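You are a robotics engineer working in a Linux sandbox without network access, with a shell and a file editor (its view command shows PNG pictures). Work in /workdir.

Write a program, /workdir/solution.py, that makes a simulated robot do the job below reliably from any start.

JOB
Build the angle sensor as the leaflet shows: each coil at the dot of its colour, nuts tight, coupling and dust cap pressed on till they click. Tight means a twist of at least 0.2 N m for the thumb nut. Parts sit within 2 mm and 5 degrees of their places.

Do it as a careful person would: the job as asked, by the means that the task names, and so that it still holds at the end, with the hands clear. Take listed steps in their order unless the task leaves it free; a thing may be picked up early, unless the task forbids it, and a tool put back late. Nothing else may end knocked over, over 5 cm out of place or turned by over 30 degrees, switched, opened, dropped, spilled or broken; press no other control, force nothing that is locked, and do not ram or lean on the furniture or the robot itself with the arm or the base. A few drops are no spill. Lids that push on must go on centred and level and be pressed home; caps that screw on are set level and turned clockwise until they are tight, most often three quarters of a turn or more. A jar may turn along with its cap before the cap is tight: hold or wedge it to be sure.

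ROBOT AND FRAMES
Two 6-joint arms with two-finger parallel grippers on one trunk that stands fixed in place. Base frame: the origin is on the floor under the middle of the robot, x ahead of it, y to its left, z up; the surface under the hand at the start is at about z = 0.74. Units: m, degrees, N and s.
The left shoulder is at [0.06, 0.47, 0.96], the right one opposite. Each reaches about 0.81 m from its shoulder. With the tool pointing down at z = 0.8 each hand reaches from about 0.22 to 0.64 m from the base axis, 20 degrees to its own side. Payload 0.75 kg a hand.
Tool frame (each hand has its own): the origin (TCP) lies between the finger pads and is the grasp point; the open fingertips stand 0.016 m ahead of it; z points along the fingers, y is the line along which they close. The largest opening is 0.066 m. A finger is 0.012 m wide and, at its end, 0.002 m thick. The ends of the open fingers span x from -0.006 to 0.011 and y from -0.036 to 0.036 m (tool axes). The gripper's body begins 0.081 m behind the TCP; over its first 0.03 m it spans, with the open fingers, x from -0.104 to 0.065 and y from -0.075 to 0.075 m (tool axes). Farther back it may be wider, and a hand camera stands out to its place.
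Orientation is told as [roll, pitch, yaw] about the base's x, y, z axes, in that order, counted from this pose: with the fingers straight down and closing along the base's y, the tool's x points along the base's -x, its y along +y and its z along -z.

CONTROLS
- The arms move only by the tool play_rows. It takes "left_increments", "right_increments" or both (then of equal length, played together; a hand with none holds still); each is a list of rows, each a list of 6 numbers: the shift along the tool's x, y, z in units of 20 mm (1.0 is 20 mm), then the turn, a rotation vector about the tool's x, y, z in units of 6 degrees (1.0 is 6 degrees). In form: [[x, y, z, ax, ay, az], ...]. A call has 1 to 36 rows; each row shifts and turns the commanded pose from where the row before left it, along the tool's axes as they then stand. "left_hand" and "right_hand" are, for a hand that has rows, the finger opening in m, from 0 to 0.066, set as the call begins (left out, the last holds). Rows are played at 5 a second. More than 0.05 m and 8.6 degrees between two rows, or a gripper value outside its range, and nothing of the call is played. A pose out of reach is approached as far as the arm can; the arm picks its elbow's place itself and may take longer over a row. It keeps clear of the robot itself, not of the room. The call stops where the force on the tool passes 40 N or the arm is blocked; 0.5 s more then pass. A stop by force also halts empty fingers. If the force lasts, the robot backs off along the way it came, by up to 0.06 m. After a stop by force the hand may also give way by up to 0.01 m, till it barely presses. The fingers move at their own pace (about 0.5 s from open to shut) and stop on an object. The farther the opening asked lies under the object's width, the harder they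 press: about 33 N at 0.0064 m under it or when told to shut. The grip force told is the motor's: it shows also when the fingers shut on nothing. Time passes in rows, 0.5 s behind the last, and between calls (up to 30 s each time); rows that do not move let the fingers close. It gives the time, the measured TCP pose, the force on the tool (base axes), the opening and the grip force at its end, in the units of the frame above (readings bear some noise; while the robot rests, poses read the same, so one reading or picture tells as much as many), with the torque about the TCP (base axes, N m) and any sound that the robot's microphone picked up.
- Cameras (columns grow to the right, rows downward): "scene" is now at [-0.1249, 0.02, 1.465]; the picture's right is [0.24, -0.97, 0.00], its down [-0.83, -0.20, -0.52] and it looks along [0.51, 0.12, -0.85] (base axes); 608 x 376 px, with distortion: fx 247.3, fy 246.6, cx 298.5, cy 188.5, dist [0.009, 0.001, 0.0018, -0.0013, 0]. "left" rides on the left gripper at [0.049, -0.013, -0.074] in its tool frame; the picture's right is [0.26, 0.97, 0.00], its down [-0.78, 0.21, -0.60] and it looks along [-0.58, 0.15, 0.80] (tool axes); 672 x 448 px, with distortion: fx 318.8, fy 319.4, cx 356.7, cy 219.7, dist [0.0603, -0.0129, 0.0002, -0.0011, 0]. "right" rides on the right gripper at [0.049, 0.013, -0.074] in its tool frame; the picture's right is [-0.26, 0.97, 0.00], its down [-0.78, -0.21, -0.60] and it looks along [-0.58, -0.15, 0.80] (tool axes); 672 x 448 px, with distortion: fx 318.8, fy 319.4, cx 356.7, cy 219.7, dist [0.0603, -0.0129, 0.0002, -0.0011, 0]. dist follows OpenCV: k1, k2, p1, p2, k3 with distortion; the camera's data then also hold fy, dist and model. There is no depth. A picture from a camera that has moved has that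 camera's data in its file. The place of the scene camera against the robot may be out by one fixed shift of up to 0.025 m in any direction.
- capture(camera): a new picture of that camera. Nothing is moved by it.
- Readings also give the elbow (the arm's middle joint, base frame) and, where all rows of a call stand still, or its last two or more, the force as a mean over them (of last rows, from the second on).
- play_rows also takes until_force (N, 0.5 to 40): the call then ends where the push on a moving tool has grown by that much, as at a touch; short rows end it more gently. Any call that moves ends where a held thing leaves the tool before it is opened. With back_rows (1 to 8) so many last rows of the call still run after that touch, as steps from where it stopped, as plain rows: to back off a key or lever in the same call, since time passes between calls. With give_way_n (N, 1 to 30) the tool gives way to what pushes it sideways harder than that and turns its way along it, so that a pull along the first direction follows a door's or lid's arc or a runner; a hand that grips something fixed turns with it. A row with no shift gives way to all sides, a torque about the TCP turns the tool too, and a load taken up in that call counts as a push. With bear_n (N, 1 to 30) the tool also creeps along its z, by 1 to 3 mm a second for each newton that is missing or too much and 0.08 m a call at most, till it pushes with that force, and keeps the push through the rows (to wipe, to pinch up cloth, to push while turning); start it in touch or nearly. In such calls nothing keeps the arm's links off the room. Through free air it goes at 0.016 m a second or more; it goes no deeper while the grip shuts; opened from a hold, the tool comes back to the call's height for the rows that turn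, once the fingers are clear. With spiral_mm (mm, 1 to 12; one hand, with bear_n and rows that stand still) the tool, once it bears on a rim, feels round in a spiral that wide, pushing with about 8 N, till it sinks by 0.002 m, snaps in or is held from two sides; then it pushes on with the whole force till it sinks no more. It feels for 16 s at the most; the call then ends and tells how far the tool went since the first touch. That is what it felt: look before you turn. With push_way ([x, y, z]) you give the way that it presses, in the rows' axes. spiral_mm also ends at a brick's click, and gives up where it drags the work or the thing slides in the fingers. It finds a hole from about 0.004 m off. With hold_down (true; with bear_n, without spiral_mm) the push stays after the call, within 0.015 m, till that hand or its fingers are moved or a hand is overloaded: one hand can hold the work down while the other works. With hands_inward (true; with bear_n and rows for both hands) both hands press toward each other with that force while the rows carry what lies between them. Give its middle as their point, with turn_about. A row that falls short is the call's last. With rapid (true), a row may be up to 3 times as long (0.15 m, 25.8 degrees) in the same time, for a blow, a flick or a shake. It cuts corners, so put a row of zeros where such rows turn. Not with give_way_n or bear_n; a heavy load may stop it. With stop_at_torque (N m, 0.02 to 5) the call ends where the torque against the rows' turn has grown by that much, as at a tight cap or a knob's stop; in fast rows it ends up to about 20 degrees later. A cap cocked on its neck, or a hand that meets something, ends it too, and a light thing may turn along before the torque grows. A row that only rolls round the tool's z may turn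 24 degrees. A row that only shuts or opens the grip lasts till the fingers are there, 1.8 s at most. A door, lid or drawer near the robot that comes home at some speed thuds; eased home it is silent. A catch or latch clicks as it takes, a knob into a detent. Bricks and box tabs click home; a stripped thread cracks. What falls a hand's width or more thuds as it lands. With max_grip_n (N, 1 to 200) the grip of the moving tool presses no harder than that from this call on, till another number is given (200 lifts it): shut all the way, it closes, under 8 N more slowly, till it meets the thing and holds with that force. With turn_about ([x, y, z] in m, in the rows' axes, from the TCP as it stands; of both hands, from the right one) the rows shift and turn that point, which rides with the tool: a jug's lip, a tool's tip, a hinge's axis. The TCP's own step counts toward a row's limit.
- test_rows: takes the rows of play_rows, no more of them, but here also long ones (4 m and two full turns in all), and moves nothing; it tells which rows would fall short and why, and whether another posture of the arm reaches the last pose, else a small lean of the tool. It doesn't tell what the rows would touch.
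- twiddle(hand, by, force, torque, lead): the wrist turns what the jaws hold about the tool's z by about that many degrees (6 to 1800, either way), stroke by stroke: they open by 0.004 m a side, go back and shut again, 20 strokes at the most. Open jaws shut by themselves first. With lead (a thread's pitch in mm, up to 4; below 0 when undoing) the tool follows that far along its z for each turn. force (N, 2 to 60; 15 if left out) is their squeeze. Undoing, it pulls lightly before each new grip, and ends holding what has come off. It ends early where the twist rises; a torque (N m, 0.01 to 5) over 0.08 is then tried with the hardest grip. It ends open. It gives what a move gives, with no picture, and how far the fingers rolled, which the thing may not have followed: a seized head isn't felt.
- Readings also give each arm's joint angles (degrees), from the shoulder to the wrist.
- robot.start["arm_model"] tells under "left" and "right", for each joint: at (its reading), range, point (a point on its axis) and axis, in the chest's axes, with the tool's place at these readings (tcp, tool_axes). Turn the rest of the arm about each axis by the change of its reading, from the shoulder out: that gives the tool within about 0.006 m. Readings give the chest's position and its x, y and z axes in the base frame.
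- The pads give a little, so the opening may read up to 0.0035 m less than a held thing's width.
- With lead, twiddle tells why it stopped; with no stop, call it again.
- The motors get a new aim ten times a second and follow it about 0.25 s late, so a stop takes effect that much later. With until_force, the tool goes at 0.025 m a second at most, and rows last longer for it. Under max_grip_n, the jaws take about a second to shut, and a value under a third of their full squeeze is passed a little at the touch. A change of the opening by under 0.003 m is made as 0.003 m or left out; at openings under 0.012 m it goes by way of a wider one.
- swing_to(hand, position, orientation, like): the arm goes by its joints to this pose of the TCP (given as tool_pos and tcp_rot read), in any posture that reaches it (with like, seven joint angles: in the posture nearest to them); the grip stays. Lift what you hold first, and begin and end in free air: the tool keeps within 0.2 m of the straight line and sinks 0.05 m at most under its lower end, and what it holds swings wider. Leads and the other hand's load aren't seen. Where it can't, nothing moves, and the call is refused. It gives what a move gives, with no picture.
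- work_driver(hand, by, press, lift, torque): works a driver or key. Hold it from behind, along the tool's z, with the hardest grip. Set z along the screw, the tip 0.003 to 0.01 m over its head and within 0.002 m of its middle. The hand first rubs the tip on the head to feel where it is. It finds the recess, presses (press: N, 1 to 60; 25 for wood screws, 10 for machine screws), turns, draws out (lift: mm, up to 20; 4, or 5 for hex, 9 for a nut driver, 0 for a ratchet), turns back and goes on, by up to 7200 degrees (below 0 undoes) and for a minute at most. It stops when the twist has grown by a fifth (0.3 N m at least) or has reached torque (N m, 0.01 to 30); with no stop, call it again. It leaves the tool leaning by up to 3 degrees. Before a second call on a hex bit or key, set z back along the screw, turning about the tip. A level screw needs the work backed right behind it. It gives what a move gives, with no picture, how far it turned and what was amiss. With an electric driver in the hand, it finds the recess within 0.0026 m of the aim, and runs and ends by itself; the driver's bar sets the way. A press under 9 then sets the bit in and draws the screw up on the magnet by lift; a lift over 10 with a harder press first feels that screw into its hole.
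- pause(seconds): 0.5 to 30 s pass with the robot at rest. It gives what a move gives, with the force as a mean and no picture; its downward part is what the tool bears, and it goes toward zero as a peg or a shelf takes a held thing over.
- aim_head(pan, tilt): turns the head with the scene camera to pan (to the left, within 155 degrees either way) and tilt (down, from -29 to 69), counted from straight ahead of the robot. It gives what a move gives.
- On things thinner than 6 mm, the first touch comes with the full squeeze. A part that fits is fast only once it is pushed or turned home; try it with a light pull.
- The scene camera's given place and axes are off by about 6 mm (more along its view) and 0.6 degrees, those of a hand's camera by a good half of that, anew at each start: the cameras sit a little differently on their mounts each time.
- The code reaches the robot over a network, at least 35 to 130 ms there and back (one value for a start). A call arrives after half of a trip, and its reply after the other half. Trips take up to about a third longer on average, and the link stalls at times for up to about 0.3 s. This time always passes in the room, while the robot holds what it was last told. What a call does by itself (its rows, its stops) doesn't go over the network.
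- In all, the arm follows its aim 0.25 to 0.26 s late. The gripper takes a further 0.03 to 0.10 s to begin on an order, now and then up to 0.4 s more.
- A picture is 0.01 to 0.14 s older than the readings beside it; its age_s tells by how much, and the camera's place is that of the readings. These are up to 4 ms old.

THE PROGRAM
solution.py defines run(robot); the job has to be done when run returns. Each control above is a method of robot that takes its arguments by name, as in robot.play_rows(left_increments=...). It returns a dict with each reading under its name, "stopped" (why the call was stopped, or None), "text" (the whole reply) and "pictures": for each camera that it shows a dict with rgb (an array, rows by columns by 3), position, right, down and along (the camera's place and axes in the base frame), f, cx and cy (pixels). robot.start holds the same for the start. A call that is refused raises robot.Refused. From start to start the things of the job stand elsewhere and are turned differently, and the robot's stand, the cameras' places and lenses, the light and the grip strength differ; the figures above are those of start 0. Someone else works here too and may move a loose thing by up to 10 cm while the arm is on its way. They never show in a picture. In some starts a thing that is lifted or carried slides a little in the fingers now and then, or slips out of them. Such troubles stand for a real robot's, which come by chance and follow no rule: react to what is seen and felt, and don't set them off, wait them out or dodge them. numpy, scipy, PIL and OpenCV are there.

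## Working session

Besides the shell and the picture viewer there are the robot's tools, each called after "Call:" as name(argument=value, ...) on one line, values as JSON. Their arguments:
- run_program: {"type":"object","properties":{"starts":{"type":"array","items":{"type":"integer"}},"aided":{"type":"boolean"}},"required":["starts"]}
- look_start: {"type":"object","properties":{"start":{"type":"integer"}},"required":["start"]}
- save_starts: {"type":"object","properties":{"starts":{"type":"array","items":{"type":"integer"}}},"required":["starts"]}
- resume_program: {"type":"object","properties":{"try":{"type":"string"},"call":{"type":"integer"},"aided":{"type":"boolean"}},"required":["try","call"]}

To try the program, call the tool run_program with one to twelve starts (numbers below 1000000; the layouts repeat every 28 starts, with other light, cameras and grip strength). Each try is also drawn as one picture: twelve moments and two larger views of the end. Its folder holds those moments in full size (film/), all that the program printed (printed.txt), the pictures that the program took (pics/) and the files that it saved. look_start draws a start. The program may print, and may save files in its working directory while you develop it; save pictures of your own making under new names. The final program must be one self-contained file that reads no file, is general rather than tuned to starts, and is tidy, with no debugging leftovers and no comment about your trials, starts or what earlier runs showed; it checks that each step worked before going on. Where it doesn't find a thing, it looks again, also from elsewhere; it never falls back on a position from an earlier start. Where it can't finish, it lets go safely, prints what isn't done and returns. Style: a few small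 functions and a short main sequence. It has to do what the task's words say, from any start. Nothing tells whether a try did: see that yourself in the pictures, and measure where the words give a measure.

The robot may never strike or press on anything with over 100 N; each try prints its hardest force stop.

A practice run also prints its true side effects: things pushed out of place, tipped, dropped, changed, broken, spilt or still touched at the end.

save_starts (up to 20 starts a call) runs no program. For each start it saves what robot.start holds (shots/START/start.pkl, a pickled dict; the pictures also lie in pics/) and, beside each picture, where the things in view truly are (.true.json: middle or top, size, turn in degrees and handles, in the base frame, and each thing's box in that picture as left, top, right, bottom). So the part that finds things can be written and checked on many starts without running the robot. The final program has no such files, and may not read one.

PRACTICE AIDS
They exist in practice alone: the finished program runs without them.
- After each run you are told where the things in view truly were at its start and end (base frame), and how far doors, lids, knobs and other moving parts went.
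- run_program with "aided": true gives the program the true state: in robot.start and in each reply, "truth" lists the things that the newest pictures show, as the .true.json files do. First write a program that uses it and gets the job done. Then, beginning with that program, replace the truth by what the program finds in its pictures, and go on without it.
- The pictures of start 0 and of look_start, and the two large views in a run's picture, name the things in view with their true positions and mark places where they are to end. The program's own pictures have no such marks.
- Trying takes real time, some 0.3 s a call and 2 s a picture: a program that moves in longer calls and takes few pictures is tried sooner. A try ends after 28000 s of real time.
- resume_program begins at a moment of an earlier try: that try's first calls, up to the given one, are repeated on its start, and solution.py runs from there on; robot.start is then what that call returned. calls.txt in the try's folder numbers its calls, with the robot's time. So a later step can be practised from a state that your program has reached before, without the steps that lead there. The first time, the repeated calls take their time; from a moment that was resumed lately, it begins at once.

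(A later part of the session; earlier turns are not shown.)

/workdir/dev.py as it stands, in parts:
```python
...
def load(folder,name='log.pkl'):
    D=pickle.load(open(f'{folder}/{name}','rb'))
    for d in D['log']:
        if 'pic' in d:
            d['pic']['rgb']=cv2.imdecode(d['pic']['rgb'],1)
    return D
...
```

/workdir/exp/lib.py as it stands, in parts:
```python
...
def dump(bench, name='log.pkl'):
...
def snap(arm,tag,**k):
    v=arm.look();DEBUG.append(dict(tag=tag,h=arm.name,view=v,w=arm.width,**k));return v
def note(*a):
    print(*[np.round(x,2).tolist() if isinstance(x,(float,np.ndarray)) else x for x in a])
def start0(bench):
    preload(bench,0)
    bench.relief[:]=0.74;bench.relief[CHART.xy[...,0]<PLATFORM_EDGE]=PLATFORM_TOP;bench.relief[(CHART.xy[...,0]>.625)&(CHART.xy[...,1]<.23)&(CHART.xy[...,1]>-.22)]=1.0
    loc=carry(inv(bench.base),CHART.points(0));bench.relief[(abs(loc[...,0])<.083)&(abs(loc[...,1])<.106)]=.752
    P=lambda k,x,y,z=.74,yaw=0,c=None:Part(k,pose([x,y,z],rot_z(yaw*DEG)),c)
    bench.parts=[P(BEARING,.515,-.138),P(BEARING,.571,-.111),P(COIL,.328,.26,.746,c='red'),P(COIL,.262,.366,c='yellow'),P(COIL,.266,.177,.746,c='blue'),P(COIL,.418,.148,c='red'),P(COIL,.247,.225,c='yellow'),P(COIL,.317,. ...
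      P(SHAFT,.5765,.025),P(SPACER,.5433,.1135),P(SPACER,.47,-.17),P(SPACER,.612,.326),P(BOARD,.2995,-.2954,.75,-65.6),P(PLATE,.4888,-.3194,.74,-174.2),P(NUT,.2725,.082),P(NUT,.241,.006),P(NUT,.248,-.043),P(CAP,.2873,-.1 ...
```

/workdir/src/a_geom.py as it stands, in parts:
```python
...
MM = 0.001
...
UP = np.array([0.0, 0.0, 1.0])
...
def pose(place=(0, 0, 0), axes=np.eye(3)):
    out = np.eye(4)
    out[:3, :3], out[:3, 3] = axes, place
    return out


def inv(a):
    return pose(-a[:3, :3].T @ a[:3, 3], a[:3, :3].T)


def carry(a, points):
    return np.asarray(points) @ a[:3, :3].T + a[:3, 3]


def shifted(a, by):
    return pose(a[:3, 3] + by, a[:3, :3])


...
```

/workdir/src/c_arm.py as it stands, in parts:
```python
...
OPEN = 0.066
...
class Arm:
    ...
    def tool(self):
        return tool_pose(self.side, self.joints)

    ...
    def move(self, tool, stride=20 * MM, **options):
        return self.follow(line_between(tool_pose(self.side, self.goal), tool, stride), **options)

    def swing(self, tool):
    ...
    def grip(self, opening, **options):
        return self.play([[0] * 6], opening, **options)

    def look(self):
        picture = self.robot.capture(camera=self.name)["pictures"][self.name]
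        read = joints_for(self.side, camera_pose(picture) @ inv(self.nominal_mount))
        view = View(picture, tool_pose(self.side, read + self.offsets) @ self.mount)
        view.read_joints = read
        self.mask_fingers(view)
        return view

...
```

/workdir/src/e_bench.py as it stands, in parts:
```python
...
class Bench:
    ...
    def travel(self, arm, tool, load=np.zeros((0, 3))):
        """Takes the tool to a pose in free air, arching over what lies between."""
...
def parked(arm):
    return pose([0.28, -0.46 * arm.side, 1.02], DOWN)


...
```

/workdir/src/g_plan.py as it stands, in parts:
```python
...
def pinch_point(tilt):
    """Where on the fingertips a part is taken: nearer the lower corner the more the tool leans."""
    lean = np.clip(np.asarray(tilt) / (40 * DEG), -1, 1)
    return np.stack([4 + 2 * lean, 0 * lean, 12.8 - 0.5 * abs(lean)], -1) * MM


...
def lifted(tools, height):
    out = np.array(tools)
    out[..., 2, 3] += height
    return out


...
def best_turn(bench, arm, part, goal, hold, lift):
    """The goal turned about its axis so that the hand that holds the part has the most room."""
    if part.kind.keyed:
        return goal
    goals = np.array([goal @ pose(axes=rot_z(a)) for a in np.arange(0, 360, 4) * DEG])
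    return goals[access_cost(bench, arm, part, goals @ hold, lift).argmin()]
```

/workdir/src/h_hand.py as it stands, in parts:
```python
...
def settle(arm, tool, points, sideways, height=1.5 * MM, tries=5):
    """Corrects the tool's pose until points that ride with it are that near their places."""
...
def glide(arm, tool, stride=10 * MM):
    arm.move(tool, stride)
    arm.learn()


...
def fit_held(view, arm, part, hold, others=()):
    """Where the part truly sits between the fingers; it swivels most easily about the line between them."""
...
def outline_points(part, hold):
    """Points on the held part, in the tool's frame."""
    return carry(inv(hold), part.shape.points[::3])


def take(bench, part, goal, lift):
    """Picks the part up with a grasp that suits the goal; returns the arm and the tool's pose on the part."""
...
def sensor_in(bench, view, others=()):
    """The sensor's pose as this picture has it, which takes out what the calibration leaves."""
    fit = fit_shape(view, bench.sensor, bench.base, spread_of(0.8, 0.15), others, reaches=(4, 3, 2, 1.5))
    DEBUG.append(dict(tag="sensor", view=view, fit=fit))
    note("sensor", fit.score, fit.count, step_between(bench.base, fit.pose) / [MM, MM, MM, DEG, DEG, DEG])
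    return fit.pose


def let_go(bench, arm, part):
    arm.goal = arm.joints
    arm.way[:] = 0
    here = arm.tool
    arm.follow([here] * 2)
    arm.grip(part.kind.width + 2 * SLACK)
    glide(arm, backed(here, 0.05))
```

```bash
cd /workdir && cat src/e_bench.py src/f_survey.py src/g_plan.py
```

```text
# ---------------------------------------------------------------- the bench: where things are and what is in the way

class Chart:
    """A grid over the table, rows along x and columns along y."""

    def __init__(self, pitch, x=(0.0, 0.96), y=(-0.72, 0.72)):
        self.pitch, self.corner = pitch, np.array([x[0], y[0]])
        self.xy = np.stack(np.meshgrid(np.arange(*x, pitch), np.arange(*y, pitch), indexing="ij"), -1)

    def points(self, z):
        return np.dstack([self.xy, np.full(self.xy.shape[:2], z)])

    def cells(self, points):
        index = np.clip(np.rint((points[..., :2] - self.corner) / self.pitch), 0, np.array(self.xy.shape[:2]) - 1).astype(int)
        return index[..., 0], index[..., 1]


CHART = Chart(3 * MM)
PLATFORM_EDGE, PLATFORM_TOP = 0.185, 0.836


class Bench:
    def __init__(self, robot):
        self.robot = robot
        self.arms = [Arm(robot, name) for name in SIDES]
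        self.base, self.sensor, self.parts, self.sightings = None, BASE, [], []
        self.relief = np.full(CHART.xy.shape[:2], PLATFORM_TOP)

    def things(self, but=()):
        return [(self.sensor, self.base)] + [(p.shape, p.pose) for p in self.parts if p.loose and p not in but]

    def gap(self, points, but=()):
        """How far sets of points (last but one axis) keep from everything on the bench."""
        least = (points[..., 2] - self.relief[CHART.cells(points)]).min(-1)
        flat = points.reshape(-1, 3)
        low, high = flat.min(0) - 0.11, flat.max(0) + 0.11
        for shape, place in self.things(but):
            if (low < place[:3, 3]).all() and (place[:3, 3] < high).all():
                least = np.minimum(least, shape.gap(carry(inv(place), points)))
        return least

    def clearance(self, tools, cloud, but=()):
        """The gap of a cloud of points that rides with the tool, for each of a stack of tool poses."""
        tools = np.asarray(tools)
        points = cloud @ np.swapaxes(tools[:, :3, :3], 1, 2) + tools[:, None, :3, 3]
        return np.concatenate([self.gap(points[k:k + 40], but) for k in range(0, len(points), 40)])

    def travel(self, arm, tool, load=np.zeros((0, 3))):
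        """Takes the tool to a pose in free air, arching over what lies between."""
        start, end = arm.goal, joints_for(arm.side, tool)
        cloud = np.vstack([gripper_points(arm.side, arm.width), load])
        best = None
        for arch in np.array([0, 4, 8, 14, 22, 32]) * DEG:
            def at(t):
                return tool_pose(arm.side, start + t * (end - start) - [0, arch * np.sin(np.pi * t), 0, 0, 0, 0])
            probes = [at(t) for t in np.linspace(0, 1, 25)]
            gaps = self.clearance(probes, cloud)
            merit = min((gaps - min(gaps[0], gaps[-1], 0.03)).min(), -0.003) - 0.001 * arch
            if best is None or merit > best[0]:
                steps = abs(np.array([step_between(a, b) for a, b in zip(probes, probes[1:])]))
                count = max(np.linalg.norm(steps[:, :3], axis=1).sum() / 0.032, np.linalg.norm(steps[:, 3:], axis=1).sum() / (6 * DEG))
                t = np.linspace(0, 1, int(count) + 2)[1:]
                best = merit, [at(k) for k in t - 0.04 * np.sin(2 * np.pi * t)]
            if merit > -0.004:
                break
        arm.follow(best[1])
        arm.learn()

    def park(self, arm):
        self.travel(arm, parked(arm))


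def parked(arm):
    return pose([0.28, -0.46 * arm.side, 1.02], DOWN)


def tool_axes(heading, tilt, roll=0.0):
    """Tool axes with the fingers leaning from straight down toward a heading."""
    angles = np.stack(np.broadcast_arrays(heading, -np.asarray(tilt), roll), -1)
    return Rotation.from_euler("ZYZ", angles.reshape(-1, 3)).as_matrix() @ DOWN


def stack(places, axes):
    out = np.tile(np.eye(4), (len(axes), 1, 1))
    out[:, :3, :3], out[:, :3, 3] = axes, places
    return out


def heading_to(arm, point):
    way = np.asarray(point)[..., :2] - shoulder(arm.side)[:2]
    return np.arctan2(way[..., 1], way[..., 0])


def viewpoints(bench, arm, target, distances, rolls=(0,), margin=0.03):
    """Safe tool poses from which the hand camera has the target in the clear part of its picture."""
    grid = np.meshgrid(np.arange(-75, 76, 25) * DEG, np.arange(-20, 51, 10) * DEG, np.array(rolls) * DEG, distances)
    swerve, tilt, roll, distance = (g.ravel() for g in grid)
    axes = tool_axes(heading_to(arm, target) + swerve, tilt, roll)
    ahead = carry(arm.mount, np.outer(distance, unit(np.array([0, -0.29, 1]))))
    tools = stack(target - (axes @ ahead[..., None])[..., 0], axes)
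    tools = tools[arm.room(tools) > 2 * DEG]
    return tools[bench.clearance(tools, gripper_points(arm.side, OPEN)) > margin] if len(tools) else tools


# ---------------------------------------------------------------- finding the base and calibrating the arms

def find_fixture(view):
    """A rough pose of the base, from the blue plate that shows round it, and how well that fits."""
    pixels = view.pixels(CHART.points(BASE_TOP - 5 * MM))
    red, green, blue = np.moveaxis(view.sample(view.smooth, pixels) + 12, -1, 0)
    blueness = np.clip(np.log(blue / np.maximum(red, green)) / 0.1 - 1, -1, 1)
    blueness *= view.shows(pixels.reshape(-1, 2)).reshape(blueness.shape)
    offsets = np.stack(np.mgrid[-50:51, -50:51], -1) * CHART.pitch / MM
    best = (-np.inf,)
    for yaw in np.arange(-90, 90, 4) * DEG:
        beyond = (abs(offsets @ rot_z(yaw)[:2, :2]) - FIXTURE).max(-1)
        blue_part = (beyond < 0) & (np.linalg.norm(offsets, axis=-1) > 70)
        rest = (beyond < 18) & ~blue_part
        match = cv2.filter2D(blueness.astype(np.float32), -1, (blue_part / blue_part.sum() - rest / rest.sum()) / 2)
        cell = np.unravel_index(match.argmax(), match.shape)
        best = max(best, (match[cell], yaw, cell))
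    return pose(np.r_[CHART.xy[best[2]], BASE_TOP], rot_z(best[1])), best[0]


def sight_base(bench, arm):
    """Looks at the base with a camera whose pose is still uncertain and notes what it sees."""
    view = arm.look()
    rough, _ = find_fixture(view)
    guesses = [rough @ pose(axes=rot_z(a * DEG)) for a in (0, -4, 4, 180, 176, 184)]
    if any(s[0] is arm for s in bench.sightings):
        guesses = [bench.base] + guesses
    best = None
    for guess in guesses:
        fit = search_shape(view, BASE, guess, spread_of(12, 4, lever=guess[:3, 3] - view.camera[:3, 3]), reach=22, count=2,
                           reaches=(8, 6, 4, 3, 3, 2, 2, 1.5))
        if best is None or fit.score > best.score:
            best = fit
        if best.score > 0.55 and bench.sightings:
            break
    DEBUG.append(dict(tag="base", h=arm.name, view=view, fit=best, w=arm.width))
    if best.score > 0.36 and best.count > 250:
        noise = np.linalg.inv(best.information) + spread_of(0.2, 0.05)
        bench.sightings.append((arm, view.read_joints, inv(view.camera) @ best.pose, np.linalg.cholesky(np.linalg.inv(noise)).T))
        if len(bench.sightings) == 1:
            bench.base = best.pose
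        calibrate(bench)


def calibrate(bench):
    """Finds the base's pose, the joints' offsets and the cameras' mounts that explain all sightings."""
    sigma = np.tile(np.r_[np.array([1, 1, 1, 2.5, 2.5, 3]) * DEG, [2.2 * MM] * 3, [0.35 * DEG] * 3], 2)
    first = pose(np.r_[bench.base[:2, 3], BASE_TOP], rot_z(yaw_of(bench.base)))

    def adopt(x):
        bench.base = nudged(first, np.array([x[0], x[1], 0, 0, 0, x[2]]) * 0.01)
        for arm, values in zip(bench.arms, (x[3:] * sigma).reshape(2, 12)):
            arm.goal = arm.goal + values[:6] - arm.offsets
            arm.offsets, arm.mount = values[:6], nudged(arm.nominal_mount, values[6:])

    def misfit(x):
        adopt(x)
        return np.concatenate([x[3:]] + [
            weight @ step_between(bench.base, tool_pose(arm.side, joints + arm.offsets) @ arm.mount @ seen)
            for arm, joints, seen, weight in bench.sightings])

    now = np.concatenate([np.r_[arm.offsets, step_between(arm.nominal_mount, arm.mount)] for arm in bench.arms])
    adopt(least_squares(misfit, np.r_[0, 0, 0, now / sigma], loss="soft_l1", f_scale=2, max_nfev=25).x)


def find_base(bench):
    """Finds the base with the head camera, then calibrates each arm on it from varied postures."""
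    found = []
    for pan, tilt in ((0, 50), (0, 40), (25, 50), (-25, 50)):
        bench.robot.aim_head(pan=pan, tilt=tilt)
        picture = bench.robot.capture(camera="scene")["pictures"]["scene"]
        found.append(find_fixture(View(picture, camera_pose(picture))))
        DEBUG.append(dict(tag="scene", view=View(picture, camera_pose(picture)), found=found[-1]))
        if found[-1][1] > 0.45:
            break
    bench.base = max(found, key=lambda f: f[1])[0]
    behind = CHART.xy - bench.base[:2, 3]
    bench.relief[(behind[..., 0] > 0.16) & (abs(behind[..., 1]) < 0.25)] = 1.0
    for arm in sorted(bench.arms, key=lambda a: np.linalg.norm(shoulder(a.side) - bench.base[:3, 3])):
        tools = viewpoints(bench, arm, bench.base[:3, 3], (0.22, 0.27, 0.33, 0.39), (-140, -90, -45, 0, 45, 90, 140), 0.045)
        eyes = (tools @ arm.mount)[:, :3, 3] - bench.base[:3, 3]
        quality = unit(eyes)[:, 2] / np.linalg.norm(eyes, axis=1)
        joints = joints_for(arm.side, tools) * [3, 2, 2, 1.5, 1.5, 0.7]
        chosen = [np.argmax(quality * (1 - 0.3 * abs(joints[:, 5])))]
        while len(chosen) < 9:
            apart = np.linalg.norm(joints[:, None] - joints[chosen], axis=-1).min(1)
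            chosen.append(np.argmax(apart * quality ** 2))
        for index in chosen[:1] + sorted(chosen[1:], key=lambda k: joints[k, 5]):
            bench.travel(arm, tools[index])
            sight_base(bench, arm)
        bench.park(arm)


# ---------------------------------------------------------------- looking over the table

WORK_AREA = Chart(25 * MM, (0.2, 0.78), (-0.55, 0.6)).points(TABLE + 0.01).reshape(-1, 3)


def well_seen(bench, arm, tool, points):
    """Which points the hand camera would show steeply, near enough and past the sensor."""
    camera = tool @ arm.mount
    rays = points - camera[:3, 3]
    good = (np.linalg.norm(rays, axis=1) < 0.42) & (unit(rays)[:, 2] < -0.68)
    pixels = arm.lens.pixels(points, camera)
    for margin in ((25, 25), (-25, 25), (0, -25)):
        good &= arm.lens.shows(pixels + margin)
    return good


def survey_poses(bench, points):
    """For each arm, a few tool poses that between them show all the points."""
    options = []
    for arm in bench.arms:
        grid = np.meshgrid(np.arange(-30, 91, 10) * DEG, np.arange(0.25, 0.7, 0.06), [0.95, 1.0], np.array([-15, 0, 15]) * DEG,
                           np.array([-30, 0, 30]) * DEG)
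        heading, out, z, tilt, swerve = (g.ravel() for g in grid)
        heading = heading * arm.side
        places = shoulder(arm.side) * [1, 1, 0] + np.c_[out * np.cos(heading), out * np.sin(heading), z]
        tools = stack(places, tool_axes(heading + swerve, tilt))
        tools = tools[(arm.room(tools) > 2 * DEG) & (places[:, 0] > 0.22) & (places[:, 1] * arm.side < 0.1)]
        tools = tools[bench.clearance(tools, gripper_points(arm.side, OPEN)[::5]) > 0.04]
        options += [(arm, tool, well_seen(bench, arm, tool, points)) for tool in tools]
    covers, wanted, chosen = np.array([o[2] for o in options]), np.ones(len(points)), []
    while True:
        best = np.argmax(covers @ wanted)
        if covers[best] @ wanted < min(4, len(points) / 2):
            return sorted(chosen, key=lambda o: (o[0].side, heading_to(o[0], o[1][:3, 3]) * o[0].side))
        chosen.append(options[best][:2])
        wanted[covers[best]] = 0


# ---------------------------------------------------------------- choosing grasps

TILTS = np.array([-50, -40, -30, -20, -10, 0, 6, 12, 18, 24, 29, 33, 37, 40, 43, 46, 50, 55, 60, 70]) * DEG
HEADINGS = np.arange(0, 360, 7.5) * DEG
SLACK = 4 * MM
Grasp = namedtuple("Grasp", "cost arm hold")


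def pinch_point(tilt):
    """Where on the fingertips a part is taken: nearer the lower corner the more the tool leans."""
    lean = np.clip(np.asarray(tilt) / (40 * DEG), -1, 1)
    return np.stack([4 + 2 * lean, 0 * lean, 12.8 - 0.5 * abs(lean)], -1) * MM


def holds(kind):
    """Tool poses in the part's frame, by tilt and heading."""
    tilt, heading = (g.ravel() for g in np.meshgrid(TILTS, HEADINGS, indexing="ij"))
    axes = tool_axes(heading, tilt)
    return stack(kind.grip - (axes @ pinch_point(tilt)[..., None])[..., 0], axes).reshape(len(TILTS), -1, 4, 4)


def backed(tools, distance):
    """The tool drawn back half along its fingers and half upward."""
    out = np.array(tools)
    out[..., :3, 3] += distance * unit(UP - out[..., :3, 2])
    return out


def lifted(tools, height):
    out = np.array(tools)
    out[..., 2, 3] += height
    return out


def access_cost(bench, arm, part, tools, lift):
    """How awkward it is to hold the part with these tool poses, to come there open, and to lift it that high."""
    flat = tools.reshape(-1, 4, 4)
    way = [flat, backed(flat, 0.02), backed(flat, 0.05), lifted(flat, lift)]
    room = np.min([arm.room(w) for w in way + [lifted(flat, -2 * MM)]], 0)
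    cost = np.full(len(flat), np.inf)
    good = np.flatnonzero((room > 0) & (flat[:, 2, 2] < -0.4))
    if len(good):
        cloud = gripper_points(arm.side, part.kind.width + 2 * SLACK)
        gap = np.min([bench.clearance(w[good], cloud[::stride], [part]) for w, stride in zip(way, (1, 2, 3, 3))], 0)
        cost[good] = np.exp(np.minimum((2 - gap / MM) / 1.5, 5)) + np.exp(-room[good] / (2 * DEG)) + (1 + flat[good, 2, 2]) * 3
    return cost.reshape(tools.shape[:-2])


def stances(part):
    """The poses that the part may be taken to have."""
    over = part.pose @ pose([0, 0, height_of(part.kind)], rot_y(np.pi))
    return [p for p in [part.pose] + [over] * part.kind.flips if p[2, 2] > -0.5]


def best_grasp(bench, part, goal, lift, arms=None):
    """The easiest grasp that takes the part from where it is to the goal, and the part's pose that goes with it."""
    options, best = holds(part.kind), (Grasp(np.inf, None, None), part.pose)
    for arm in arms or bench.arms:
        there = None
        for stance in stances(part):
            here = access_cost(bench, arm, part, stance @ options, 0.05)
            if there is None and np.isfinite(here).any():
                there = access_cost(bench, arm, part, goal @ options, lift)
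                there = there if part.kind.keyed else there.min(1, keepdims=True)
            if there is not None:
                cost = here + there + 0.3 * (TILTS < 0)[:, None]
                index = np.unravel_index(cost.argmin(), cost.shape)
                if cost[index] < best[0].cost:
                    best = Grasp(cost[index], arm, options[index]), stance
    return best


def best_turn(bench, arm, part, goal, hold, lift):
    """The goal turned about its axis so that the hand that holds the part has the most room."""
    if part.kind.keyed:
        return goal
    goals = np.array([goal @ pose(axes=rot_z(a)) for a in np.arange(0, 360, 4) * DEG])
    return goals[access_cost(bench, arm, part, goals @ hold, lift).argmin()]
```

```bash
cd /workdir && cat src/h_hand.py exp/lib.py exp/e7.py exp/e5.py mk.sh dev.py
```

```text
# ---------------------------------------------------------------- taking, carrying and setting down

class Mishap(Exception):
    """A step did not work and is to be tried afresh."""


def settle(arm, tool, points, sideways, height=1.5 * MM, tries=5):
    """Corrects the tool's pose until points that ride with it are that near their places."""
    for attempt in range(tries + 1):
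        miss = carry(arm.tool, points).reshape(-1, 3) - carry(tool, points)
        if attempt == tries or (np.linalg.norm(miss[:, :2], axis=1).max() < sideways and abs(miss[:, 2].mean()) < height):
            note("settle", attempt, miss.mean(0) / MM)
            return
        arm.move(tool)
        arm.learn()


def glide(arm, tool, stride=10 * MM):
    arm.move(tool, stride)
    arm.learn()


def fit_loose(bench, view, part):
    spread = spread_of([3, 3, 0.7], [1.5, 1.5, 4])
    return search_shape(view, part.shape, part.pose, spread, bench.things([part]), reach=14)


def fit_held(view, arm, part, hold, others=()):
    """Where the part truly sits between the fingers; it swivels most easily about the line between them."""
    tool = view.camera @ inv(arm.mount)
    guess = tool @ inv(hold)
    lever = guess[:3, 3] - carry(guess, part.kind.grip)
    spread = spread_of([2, 0.6, 2], [1.5, 6, 2], tool[:3, :3], lever)
    fit = search_shape(view, part.shape, guess, spread, others, reach=14, reaches=(8, 6, 4, 3, 2, 2, 1.5))
    DEBUG.append(dict(tag="held", h=arm.name, view=view, w=arm.width, fit=fit, kind=part.kind.name))
    note("held", fit.score, fit.count, step_between(inv(hold), inv(tool) @ fit.pose) / [MM, MM, MM, DEG, DEG, DEG])
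    return inv(fit.pose) @ tool, fit


def outline_points(part, hold):
    """Points on the held part, in the tool's frame."""
    return carry(inv(hold), part.shape.points[::3])


def take(bench, part, goal, lift):
    """Picks the part up with a grasp that suits the goal; returns the arm and the tool's pose on the part."""
    grasp, part.pose = best_grasp(bench, part, goal, lift)
    arm, hold = grasp.arm, grasp.hold
    note("take", part.kind.name, arm.name, grasp.cost, np.arccos(-hold[2, 2]) / DEG)
    for other in bench.arms:
        if other is not arm and np.linalg.norm(other.tool[:3, 3] - parked(other)[:3, 3]) > 0.03:
            bench.park(other)
    arm.grip(OPEN)
    bench.travel(arm, backed(part.pose @ hold, 0.05))
    view = arm.look()
    fit = fit_loose(bench, view, part)
    DEBUG.append(dict(tag="loose", h=arm.name, view=view, w=arm.width, fit=fit, kind=part.kind.name))
    note("loose", fit.score, fit.count, step_between(part.pose, fit.pose) / [MM, MM, MM, DEG, DEG, DEG])
    part.pose = fit.pose
    tool, tips = part.pose @ hold, pinch_point(0)
    arm.move(backed(tool, 0.02), 10 * MM, opening=part.kind.width + 2 * SLACK, max_grip_n=part.kind.force)
    arm.learn()
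    settle(arm, backed(tool, 0.02), tips, 1.5 * MM, 3 * MM)
    glide(arm, tool, 5 * MM)
    settle(arm, tool, tips, 1.2 * MM, 1.0 * MM)
    arm.grip(0)
    hold = inv(part.pose) @ arm.tool
    note("gripped", arm.width / MM, arm.reply[arm.name + "_gripper_force"])
    part.loose = False
    glide(arm, lifted(tool, 0.05))
    hold, _ = fit_held(arm.look(), arm, part, hold)
    return arm, hold


def sensor_in(bench, view, others=()):
    """The sensor's pose as this picture has it, which takes out what the calibration leaves."""
    fit = fit_shape(view, bench.sensor, bench.base, spread_of(0.8, 0.15), others, reaches=(4, 3, 2, 1.5))
    DEBUG.append(dict(tag="sensor", view=view, fit=fit))
    note("sensor", fit.score, fit.count, step_between(bench.base, fit.pose) / [MM, MM, MM, DEG, DEG, DEG])
    return fit.pose


def let_go(bench, arm, part):
    arm.goal = arm.joints
    arm.way[:] = 0
    here = arm.tool
    arm.follow([here] * 2)
    arm.grip(part.kind.width + 2 * SLACK)
    glide(arm, backed(here, 0.05))


import pickle, time
def dump(bench, name='log.pkl'):
    out=[]
    for d in DEBUG:
        d=dict(d)
        if 'view' in d:
            v=d.pop('view'); d['pic']=dict(rgb=cv2.imencode('.png',v.rgb,[cv2.IMWRITE_PNG_COMPRESSION,1])[1],f=v.matrix[0,0],fy=v.matrix[1,1],cx=v.matrix[0,2],cy=v.matrix[1,2],dist=v.dist)
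            d['camera']=v.camera; d['free']=np.packbits(v.free); d['read']=getattr(v,'read_joints',None)
        if d.get('fit') is not None: d['fit']=tuple(d['fit'])
        out.append(d)
    pickle.dump(dict(log=out,base=bench.base,arms={a.name:dict(offsets=a.offsets,mount=a.mount,nominal=a.nominal_mount) for a in bench.arms}),open(name,'wb'))
def preload(bench,n,run='010'):
    D=pickle.load(open(f'/workdir/runs/{run}_start{n}/log.pkl','rb'));bench.base=D['base']
    for a in bench.arms:
        a.offsets,a.mount=D['arms'][a.name]['offsets'],D['arms'][a.name]['mount'];a.goal=a.joints
def snap(arm,tag,**k):
    v=arm.look();DEBUG.append(dict(tag=tag,h=arm.name,view=v,w=arm.width,**k));return v
def note(*a):
    print(*[np.round(x,2).tolist() if isinstance(x,(float,np.ndarray)) else x for x in a])
def start0(bench):
    preload(bench,0)
    bench.relief[:]=0.74;bench.relief[CHART.xy[...,0]<PLATFORM_EDGE]=PLATFORM_TOP;bench.relief[(CHART.xy[...,0]>.625)&(CHART.xy[...,1]<.23)&(CHART.xy[...,1]>-.22)]=1.0
    loc=carry(inv(bench.base),CHART.points(0));bench.relief[(abs(loc[...,0])<.083)&(abs(loc[...,1])<.106)]=.752
    P=lambda k,x,y,z=.74,yaw=0,c=None:Part(k,pose([x,y,z],rot_z(yaw*DEG)),c)
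    bench.parts=[P(BEARING,.515,-.138),P(BEARING,.571,-.111),P(COIL,.328,.26,.746,c='red'),P(COIL,.262,.366,c='yellow'),P(COIL,.266,.177,.746,c='blue'),P(COIL,.418,.148,c='red'),P(COIL,.247,.225,c='yellow'),P(COIL,.317,.411,c='blue'),
      P(SHAFT,.5765,.025),P(SPACER,.5433,.1135),P(SPACER,.47,-.17),P(SPACER,.612,.326),P(BOARD,.2995,-.2954,.75,-65.6),P(PLATE,.4888,-.3194,.74,-174.2),P(NUT,.2725,.082),P(NUT,.241,.006),P(NUT,.248,-.043),P(CAP,.2873,-.1447),P(COUPLING,.2307,-.123)]
def insert(bench,arm,part,hold,seat,holes=((0,0),)):
    k=part.kind;goal=best_turn(bench,arm,part,bench.base@shifted(seat,UP*k.drop),hold,k.reach+.02);seat=shifted(inv(bench.base)@goal,-UP*k.drop)
    bench.travel(arm,lifted(goal@hold,k.reach+.025),outline_points(part,hold))
    base=bench.base
    glide(arm,lifted(base@seat@hold,k.reach+.008))
    v=arm.look();hold,f=fit_held(v,arm,part,hold,[(bench.sensor,base)]);base=sensor_in(bench,v,[(part.shape,f.pose)])
    pts=carry(inv(hold),np.c_[np.array(holes)*MM,np.zeros(len(holes))]);home=base@seat@hold
    def state(tag):
        m=(carry(arm.tool,pts)-carry(home,pts))/MM;note(tag,m[:,:2].ravel(),m[:,2]-k.reach/MM,np.array(arm.reply[arm.name+'_ft_force']),arm.reply['stopped'] or '');return m[:,2].mean()*MM-k.reach
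    for tap in range(8):
        glide(arm,lifted(home,k.reach+.003),3*MM);settle(arm,lifted(home,k.reach+.003),pts,.8*MM,2*MM,4)
        arm.move(lifted(home,k.reach-.006),2*MM)
        if state('tap')<-.0025: break
        arm.follow([shifted(home,[r*np.cos(a),r*np.sin(a),k.reach-.006]) for a,r in zip(np.arange(12)*.9,np.r_[.5,1,[1.5]*8,1,.5]*MM)]+[lifted(home,k.reach-.006)])
        if state('wig')<-.0025: break
    else: snap(arm,'fail');raise Mishap
    arm.move(lifted(home,k.drop-.003),4*MM);state('down')
    v=arm.look();fit_held(v,arm,part,hold,[(bench.sensor,base)])
    let_go(bench,arm,part);arm.grip(OPEN)
    v=arm.look();f=search_shape(v,part.shape,base@seat,spread_of([1,1,4],[2,2,.5]),[(bench.sensor,base)],reach=10);DEBUG.append(dict(tag='placed',view=v,fit=f,kind=k.name))
    note('PLACED',f.score,step_between(base@seat,f.pose)/[MM,MM,MM,DEG,DEG,DEG],arm.reply['clock'])
    bench.sensor=bench.sensor.joined(part.shape,seat[:3,3])
def mount(bench,part,at,z,**kw):
    seat=pose(np.array([*at,z])*MM);k=part.kind
    arm,hold=take(bench,part,bench.base@shifted(seat,UP*k.drop),k.reach+.02);insert(bench,arm,part,hold,seat,**kw)
def run(robot):
    bench=Bench(robot);start0(bench);P=bench.parts
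    try:
        for a in bench.arms: a.swing(parked(a))
        mount(bench,P[0],(0,0),0)
        for i,c in((2,1),(3,2),(4,0),(5,4),(6,5),(7,3)): mount(bench,P[i],CORES[c],0)
        mount(bench,P[8],(0,0),0)
        for i in range(3): mount(bench,P[9+i],RODS[i],0)
        mount(bench,P[12],(0,0),38,holes=RODS)
        mount(bench,P[13],(0,0),40,holes=RODS)
    except Mishap: pass
    finally: dump(bench)
def run(robot):
    bench=Bench(robot)
    try:
        for a in bench.arms: a.swing(parked(a))
        find_base(bench)
        print(np.round([d['fit'].score for d in DEBUG if d['tag']=='base'],2),bench.base[:2,3].round(4),round(yaw_of(bench.base)/DEG,2),round(DEBUG[0]['found'][1],2))
        last=None
        for arm,tool in survey_poses(bench,WORK_AREA):
            if last not in(None,arm): bench.park(last)
            last=arm;bench.travel(arm,tool);DEBUG.append(dict(tag='survey',h=arm.name,view=arm.look(),w=arm.width))
        bench.park(last)
        for a in bench.arms:
            bench.travel(a,pose([0.33,-0.4*a.side,0.9],tool_axes(0.4*a.side,-20*DEG)[0]))
            for w in(.04,.026,.012,.066):
                a.grip(w);a.play([[0]*6]*2);DEBUG.append(dict(tag='finger',h=a.name,view=a.look(),w=a.width))
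    finally: dump(bench)
#!/bin/bash
cd /workdir; cat src/*.py exp/lib.py exp/$1.py > solution.py; python -c "import ast;ast.parse(open('solution.py').read())"
import pickle,sys,glob,time
for _f in sorted(glob.glob('/workdir/src/*.py')): exec(compile(open(_f).read(),_f,'exec'))
from mont import mont
np.set_printoptions(precision=2,suppress=True,linewidth=200)
def campose(p):
    U,_,V=np.linalg.svd(np.stack([p['right'],p['down'],p['along']],1)); return pose(p['position'],U@V)
def darkmask(v):
    d=(v.smooth.max(2)<62).astype(np.uint8); d=cv2.morphologyEx(d,cv2.MORPH_OPEN,np.ones((5,5)))
    n,lab=cv2.connectedComponents(d); m=np.isin(lab,[l for l in set(lab[330,[5,100,570,666]])|set(lab[440,[60,150,560,620]]) if l])
    v.free&=1-cv2.dilate(m.astype(np.uint8),np.ones((7,7)))
def draw(v,items,s=2,crop=None,others=()):
    im=cv2.resize(v.rgb[...,::-1],None,fx=s,fy=s,interpolation=cv2.INTER_CUBIC)
    allp=[]
    for sh,T in items:
        e=visible_edges(v,sh,T,[o for o in list(items)+list(others) if o[1] is not T])
        allp.append(e.pixels)
        for p in e.pixels: cv2.circle(im,tuple(np.rint(((p+.5)*s-.5)*16).astype(int)),14,(255,0,255),-1,cv2.LINE_AA,4)
    if crop:
        P=np.vstack(allp); c=(P.min(0)+P.max(0))/2*s if len(P) else np.array([300,200])*s
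        im=cv2.getRectSubPix(im,(crop,crop) if np.isscalar(crop) else crop,tuple(map(float,np.rint(c))))
    return im
def refine(fn,G,obs,free,spread=None,reaches=(4,3,2,1.5,1.5),gs=2.0,shared=False):
    """obs: list of [view,pose,others]; refines the geometry G[free] with each pose free (prior: spread)."""
    G=dict(G);n=len(free);prior=np.linalg.inv(spread_of(20,10) if spread is None else spread);G0=dict(G);P0=[o[1].copy() for o in obs]
    for reach in reaches:
        S=fn(G);D=[]
        for k in free:
            g=dict(G);g[k]+=1e-4;D.append(fn(g))
        rows=[]
        for o in obs:
            v,T=o[:2];e=visible_edges(v,S,T,o[2] if len(o)>2 else ())
            off,w=find_edges(v,e,reach);eye=carry(inv(T),v.camera[:3,3]);J=edge_gains(v,e,T[:3,3])
            p0=S.outline(eye)[0];Jg=[]
            for d in D:
                p1=d.outline(eye)[0]
                Jg.append((((p1-p0)[e.index]@T[:3,:3].T)*J[:,:3]).sum(1)/1e-4 if len(p1)==len(p0) else 0*off)
            rows.append((np.c_[np.array(Jg).T,J],off,w))
        x=np.zeros((len(obs),n+6))
        for it in range(3):
            H=np.eye(n)/gs**2;b=np.array([G0[k]-G[k] for k in free])/gs**2;st=[]
            for (J,off,w),xi,o,p0 in zip(rows,x,obs,P0):
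                t=w/(1+((off-J@xi)/(0.45*reach))**2)**2;A=J.T@(t[:,None]*J);c=J.T@(t*off);A[n:,n:]+=prior;c[n:]-=prior@step_between(p0,o[1])
                K=np.linalg.inv(A[n:,n:]);H+=A[:n,:n]-A[:n,n:]@K@A[n:,:n];b+=c[:n]-A[:n,n:]@K@c[n:];st.append((K,A,c))
            g=np.linalg.solve(H,b)
            x=np.array([np.r_[g,K@(c[n:]-A[n:,:n]@g)] for K,A,c in st])
        for k,d in zip(free,g): G[k]+=d
        for o,xi in zip(obs,x): o[1]=nudged(o[1],xi[n:])
    sd=np.sqrt(np.diag(np.linalg.inv(H)))
    print(', '.join('%s=%.2f'%(k,G[k])+('(%.1f)'%s if s>0.1 else '') for k,s in zip(free,sd)))
    return G
class FakeRobot:
    def __init__(s,n): s.start=pickle.load(open(f'/workdir/shots/{n}/start.pkl','rb'))
def load(folder,name='log.pkl'):
    D=pickle.load(open(f'{folder}/{name}','rb'))
    for d in D['log']:
        if 'pic' in d:
            d['pic']['rgb']=cv2.imdecode(d['pic']['rgb'],1)
    return D
def mkview(d,D=None):
    v=View(d['pic'],d['camera']);v.free=np.unpackbits(d['free'])[:v.free.size].reshape(v.free.shape)
    if D is not None and d.get('read') is not None:
        a=D['arms'][d['h']];v.camera=tool_pose(SIDES[d['h']],d['read']+a['offsets'])@a['mount']
    return v
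def truth(n):
    import json;seen={}
    for f in glob.glob(f'/workdir/shots/{n%28}/pics/*.true.json'):
        for t in json.load(open(f))['things']: seen[(t['name'],tuple(t['centre']))]=t
    return list(seen.values())
def remask(v,d,D):
    a=Arm.__new__(Arm);a.width=d['w'];a.mount=D['arms'][d['h']]['mount'];v.free[:]=0;v.free[3:-3,3:-3]=1;a.mask_fingers(v);return v
def surveys(n,run='010'):
    D=load(f'runs/{run}_start{n}');return D,[remask(mkview(d,D),d,D) for d in D['log'] if d['tag']=='survey']
def crop_up(v,p,size_mm,out=260,im=None,s=1):
    """crop round point p, turned so that world up is up"""
    c=v.pixels(np.array(p));u=v.pixels(np.array(p)+[0,0,.01])-c;k=out/(size_mm*MM*319/np.linalg.norm(v.camera[:3,3]-p))
    M=cv2.getRotationMatrix2D(tuple(map(float,(c+.5)*s-.5)),np.degrees(np.arctan2(u[0],-u[1])),k/s);M[:,2]+=out/2-((c+.5)*s-.5)
    return cv2.warpAffine((255*(v.rgb[...,::-1]/255.)**.75).astype(np.uint8) if im is None else im,M,(out,out),flags=cv2.INTER_CUBIC)
```

```bash
cd /workdir && cat runs/012_start0/calls.txt | cut -c1-110 | sed -n 1,45p; cat runs/012_start0/printed.txt | head -40; ls runs; ls runs/012_start0
```

```text
1 1.9 s swing_to
2 3.6 s swing_to
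3 8.9 s play_rows
4 13.7 s play_rows
5 13.8 s capture
6 15.4 s play_rows
7 16.8 s play_rows
8 17.8 s play_rows
9 18.5 s play_rows
10 19.3 s play_rows
11 20.4 s play_rows
12 22.2 s play_rows
13 22.2 s capture
14 24.7 s play_rows
15 25.9 s play_rows
16 25.9 s capture
17 27.1 s play_rows
18 28.7 s play_rows
19 32.0 s play_rows
20 33.2 s play_rows
21 34.0 s play_rows
22 34.8 s play_rows
23 36.5 s play_rows
24 39.7 s play_rows
25 40.9 s play_rows
26 41.6 s play_rows
27 42.5 s play_rows
28 43.3 s play_rows
29 44.3 s play_rows
30 45.9 s play_rows
31 49.2 s play_rows
32 50.3 s play_rows
33 51.3 s play_rows
34 52.1 s play_rows
35 52.8 s play_rows
36 54.4 s play_rows
37 57.6 s play_rows
38 58.7 s play_rows
39 59.5 s play_rows
40 60.2 s play_rows
41 61.0 s play_rows
42 61.8 s play_rows
43 63.5 s play_rows
44 66.7 s play_rows
45 67.9 s play_rows
take bearing right 1.82 0.0
loose 0.85 195 [0.49, -0.35, -0.64, -0.62, 0.38, -0.05]
settle 0 [0.57, 0.38, -0.92]
settle 3 [-0.67, 0.87, -0.64]
gripped 31.0 18.5
held 0.69 163 [-0.21, -1.01, -0.44, 0.29, -0.82, -0.02]
held 0.6 165 [-0.23, 0.03, 0.76, -0.07, 0.12, -0.01]
sensor 0.53 614 [0.13, 0.4, 0.09, -0.11, 0.06, 0.01]
settle 0 [-0.44, -0.46, -0.49]
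tap [-0.01, -0.14] [-2.5] [-7.2, -10.2, 5.8] 
wig [0.48, 0.27] [-2.41] [-10.9, -13.4, 5.3] 
settle 2 [0.01, -0.54, 1.68]
tap [2.25, 2.64] [2.13] [-4.1, -5.1, 1.5] 
wig [1.61, 3.55] [0.54] [-2.4, -2.9, 0.8] 
settle 4 [-0.56, -1.98, -0.5]
tap [1.49, 0.67] [-1.43] [-5.9, -9.6, 4.7] 
wig [1.75, 2.06] [-1.5] [-6.4, -7.1, 2.0] 
settle 3 [-0.36, -0.06, 0.37]
tap [0.22, 0.75] [-2.43] [-11.4, -14.0, 4.2] 
wig [0.29, 1.01] [-2.49] [-9.0, -12.6, 3.1] 
settle 4 [-0.11, 0.57, 1.73]
tap [1.35, 1.85] [-1.6] [-2.6, -3.7, 5.3] 
wig [1.17, 2.25] [-2.42] [1.3, 2.1, 3.2] 
settle 4 [1.06, 0.25, 2.51]
tap [-0.02, -0.92] [-2.63] [-4.7, -7.3, 6.7] 
down [0.0, -0.8] [-2.62] [-5.6, -7.5, 5.4] 
held 0.56 149 [0.91, 0.3, -0.64, -0.44, 6.95, 0.04]
PLACED 0.54 [-0.73, -1.36, 0.88, 3.04, -2.84, 0.0] 78.4
take coil left 0.0 0.0
loose 0.69 133 [-0.36, -0.89, 0.15, 0.09, 0.65, 0.04]
settle 0 [-0.07, 1.3, -0.57]
settle 0 [0.63, -0.63, 0.4]
gripped 22.7 19.4
held 0.62 101 [-0.2, -0.78, 0.86, -0.59, -0.82, -0.07]
held 0.68 103 [-0.11, -0.14, -0.16, 0.08, -0.6, -0.01]
sensor 0.7 528 [-0.64, 0.43, -1.13, 0.23, -0.02, 0.03]
settle 4 [1.0, -0.94, 1.46]
tap [0.22, -0.15] [-6.23] [-4.9, 5.1, 2.0] 
down [0.65, -0.18] [-24.73] [1.8, -1.0, 6.7] 
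held 0.6 84 [-0.1, 0.06, 0.32, -0.15, 0.28, -0.0]
002_start1
004_start0
005_start0
006_start0
006_start1
007_start0
008_start3
008_start4
008_start5
008_start6
009_start0
009_start1
009_start2
010_start0
010_start15
010_start21
010_start22
010_start3
010_start6
011_start0
012_start0
calls.txt
film
film.png
log.pkl
pics
printed.txt
solution.py
```

View /workdir/start0/pics/000_scene.png

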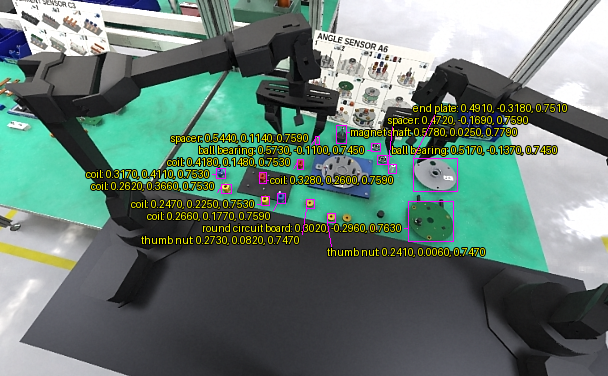

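```bash
cd /workdir && cat >> exp/lib.py <<'EOF'
CALLS=[]
class Rec:
    def __init__(s,robot,n=0): s.robot,s.start,s.Refused,s.n,s.bench=robot,robot.start,robot.Refused,n,None
    def __getattr__(s,name):
        def call(**k):
            r=getattr(s.robot,name)(**k);s.n+=1;s.clock=r.get('clock')
            CALLS.append(dict(n=s.n,name=name,args={a:b for a,b in k.items()},reply={a:b for a,b in r.items() if a!='pictures'},cmd={a.name:a.command.copy() for a in s.bench.arms} if s.bench else None))
            return r
        return call
import io,sys
KINDS_BY_NAME=lambda:{k.name:k for k in globals().values() if isinstance(k,Kind)}
class _P(pickle.Pickler):
    def persistent_id(s,o):
        if isinstance(o,Rec): return ('robot',)
        if isinstance(o,Kind): return ('kind',o.name)
        if isinstance(o,type) and o.__module__==__name__: return ('class',o.__name__)
class _U(pickle.Unpickler):
    def persistent_load(s,i): return s.robot if i[0]=='robot' else KINDS_BY_NAME()[i[1]] if i[0]=='kind' else globals()[i[1]]
def _flat(o,memo):
    if isinstance(o,Rec): return ('@robot',)
    if isinstance(o,Kind): return ('@kind',o.name)
    if isinstance(o,dict): return {k:_flat(v,memo) for k,v in o.items() if k!='pictures'}
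    if isinstance(o,tuple) and hasattr(o,'_fields'): return ('@nt',type(o).__name__,[_flat(v,memo) for v in o])
    if isinstance(o,(list,tuple)): return type(o)(_flat(v,memo) for v in o)
    if type(o).__name__ in globals() and type(o) is globals()[type(o).__name__] and hasattr(o,'__dict__'):
        if id(o) in memo: return ('@ref',id(o))
        memo[id(o)]=1;return ('@obj',type(o).__name__,id(o),_flat(o.__dict__,memo))
    return o
def _unflat(o,memo,robot):
    if isinstance(o,tuple) and o and isinstance(o[0],str) and o[0][:1]=='@':
        if o[0]=='@robot': return robot
        if o[0]=='@kind': return KINDS_BY_NAME()[o[1]]
        if o[0]=='@nt': return globals()[o[1]](*[_unflat(v,memo,robot) for v in o[2]])
        if o[0]=='@ref': return memo[o[1]]
        c=globals()[o[1]];x=memo[o[2]]=c.__new__(c);x.__dict__.update(_unflat(o[3],memo,robot));return x
    if isinstance(o,dict): return {k:_unflat(v,memo,robot) for k,v in o.items()}
    if isinstance(o,(list,tuple)): return type(o)(_unflat(v,memo,robot) for v in o)
    return o
def checkpoint(bench,*extra,quiet=False):
    r=bench.robot;pickle.dump(_flat((bench,)+extra,{}),open(f'ck{r.n}.pkl','wb'))
    if not quiet: print('CK',r.n,r.clock)
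def restore(robot,run,n):
    r=Rec(robot,n);out=_unflat(pickle.load(open(f'/workdir/runs/{run}/ck{n}.pkl','rb')),{},r);r.bench=out[0];return out
def recorded(robot):
    r=Rec(robot);r.bench=Bench(r);return r.bench
EOF
sed -i "s/pickle.dump(dict(log=out,base/pickle.dump(dict(calls=CALLS,log=out,base/" exp/lib.py
python - <<'EOF'
import re
s=open('/workdir/exp/lib.py').read()
a=s.index('class _P(pickle.Pickler)');b=s.index('def _flat')
open('/workdir/exp/lib.py','w').write(s[:a]+s[b:])
EOF
cat > exp/e8.py <<'EOF'
def insert(bench,arm,part,hold,seat,holes=((0,0),)):
    k=part.kind;goal=best_turn(bench,arm,part,bench.base@shifted(seat,UP*k.drop),hold,k.reach+.02);seat=shifted(inv(bench.base)@goal,-UP*k.drop)
    bench.travel(arm,lifted(goal@hold,k.reach+.025),outline_points(part,hold))
    base=bench.base
    glide(arm,lifted(base@seat@hold,k.reach+.008))
    v=arm.look();hold,f=fit_held(v,arm,part,hold,[(bench.sensor,base)]);base=sensor_in(bench,v,[(part.shape,f.pose)])
    pts=carry(inv(hold),np.c_[np.array(holes)*MM,np.zeros(len(holes))]);home=base@seat@hold
    def state(tag):
        m=(carry(arm.tool,pts)-carry(home,pts))/MM;note(tag,m[:,:2].ravel(),m[:,2],np.array(arm.reply[arm.name+'_ft_force']),arm.reply['stopped'] or '');return m[:,2].mean()*MM-k.reach
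    glide(arm,lifted(home,k.reach+.003),3*MM);settle(arm,lifted(home,k.reach+.003),pts,.6*MM,2*MM,8)
    arm.move(lifted(home,k.reach-.006),2*MM);state('tap')
    let_go(bench,arm,part)
    return home
def run(robot):
    bench=recorded(robot);start0(bench);P=bench.parts
    try:
        for a in bench.arms: a.swing(parked(a))
        arm,hold=take(bench,P[0],bench.base@pose([0,0,.004]),.03)
        home=insert(bench,arm,P[0],hold,pose())
        checkpoint(bench)
        snap(arm,'a')
        arm.grip(.022)
        t=pose(bench.base[:3,3]+[0,0,.01+.0146+.006],home[:3,:3]);t=t@pose([-.004,0,0])
        glide(arm,t);settle(arm,t,pinch_point(0),.001)
        for d in (.008,.016,.025,.035,.045,.055,.065,.075):
            arm.move(lifted(t,-d),4*MM);note(d,(arm.tool[:3,3]-t[:3,3])/MM,np.array(arm.reply[arm.name+'_ft_force']),arm.reply['stopped'] or '')
            if arm.reply['stopped']: break
        arm.move(lifted(t,.03));arm.grip(OPEN);snap(arm,'b')
    except Mishap: pass
    finally: dump(bench)
EOF
./mk.sh e8
```

```text
(no output)
```

Call:
run_program(starts=[0])

```text
start 0: the program ran to its end; ended at 43 s after 33 calls; force stops 1, the hardest at 40 N; side effects: none; picture: runs/013_start0/film.png
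truly, at the start (base frame, m): coil middle [0.328, 0.26, 0.759], turned 67.0 degrees; coil middle [0.262, 0.366, 0.753], turned -124.0 degrees; coil middle [0.266, 0.177, 0.759], turned -90.0 degrees; coil middle [0.418, 0.148, 0.753], turned 80.0 degrees; coil middle [0.247, 0.225, 0.753], turned 107.0 degrees; coil middle [0.317, 0.411, 0.753], turned -1.0 degrees; ball bearing middle [0.517, -0.137, 0.745], turned -89.0 degrees; ball bearing middle [0.573, -0.11, 0.745], turned 113.0 degrees; magnet shaft middle [0.578, 0.025, 0.779], turned -77.0 degrees; spacer middle [0.544, 0.114, 0.759], turned -112.0 degrees; spacer middle [0.472, -0.169, 0.759], turned 136.0 degrees; spacer middle [0.612, 0.326, 0.759], turned 155.0 degrees; round circuit board middle [0.302, -0.296, 0.763], turned -155.0 degrees; end plate middle [0.491, -0.318, 0.751], turned 96.0 degrees; thumb nut middle [0.273, 0.082, 0.747], turned -62.0 degrees; thumb nut middle [0.241, 0.006, 0.747], turned -85.0 degrees
truly, at the end (base frame, m): coil middle [0.328, 0.26, 0.759], turned 67.0 degrees; coil middle [0.262, 0.366, 0.753], turned -124.0 degrees; coil middle [0.266, 0.177, 0.759], turned -90.0 degrees; coil middle [0.418, 0.148, 0.753], turned 80.0 degrees; coil middle [0.247, 0.225, 0.753], turned 107.0 degrees; coil middle [0.317, 0.411, 0.753], turned -1.0 degrees; ball bearing middle [0.42, 0.001, 0.769], turned -81.0 degrees; ball bearing middle [0.573, -0.11, 0.745], turned 113.0 degrees; magnet shaft middle [0.578, 0.025, 0.779], turned -77.0 degrees; spacer middle [0.544, 0.114, 0.759], turned -112.0 degrees; spacer middle [0.472, -0.169, 0.759], turned 136.0 degrees; spacer middle [0.612, 0.326, 0.759], turned 155.0 degrees; round circuit board middle [0.302, -0.296, 0.763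], turned -155.0 degrees; end plate middle [0.491, -0.318, 0.751], turned 96.0 degrees; thumb nut middle [0.273, 0.082, 0.747], turned -62.0 degrees; thumb nut middle [0.241, 0.006, 0.747], turned -85.0 degrees
take bearing right 1.09 0.0
loose 0.84 195 [0.63, -0.29, -0.55, -0.39, 0.43, -0.02]
settle 0 [0.93, -0.0, -0.5]
settle 1 [0.45, 0.45, 0.47]
gripped 31.0 19.2
held 0.67 163 [-1.11, -0.69, -0.18, 0.4, -1.41, -0.01]
held 0.62 164 [-0.06, 0.12, 0.45, -0.6, 0.27, -0.03]
sensor 0.54 588 [0.18, 0.3, 0.29, -0.03, 0.04, 0.0]
settle 0 [0.13, -0.12, -0.2]
tap [0.81, 0.64] [4.11] [-2.2, -0.7, 7.2] 
CK 19 30.5
settle 5 [1.14, -0.3, 0.68]
0.01 [1.44, -0.14, 0.46] [0.7, -0.3, 17.2] 
0.02 [1.35, 0.12, -0.17] [-1.7, -3.9, 21.5] 
0.02 [1.04, -0.08, 0.13] [1.3, 1.3, 4.2] stopped in row 3 (right hand): the force on the tool passed its limit at 40 N (the readings are from after the stop); the commanded pose is now the measured one
```

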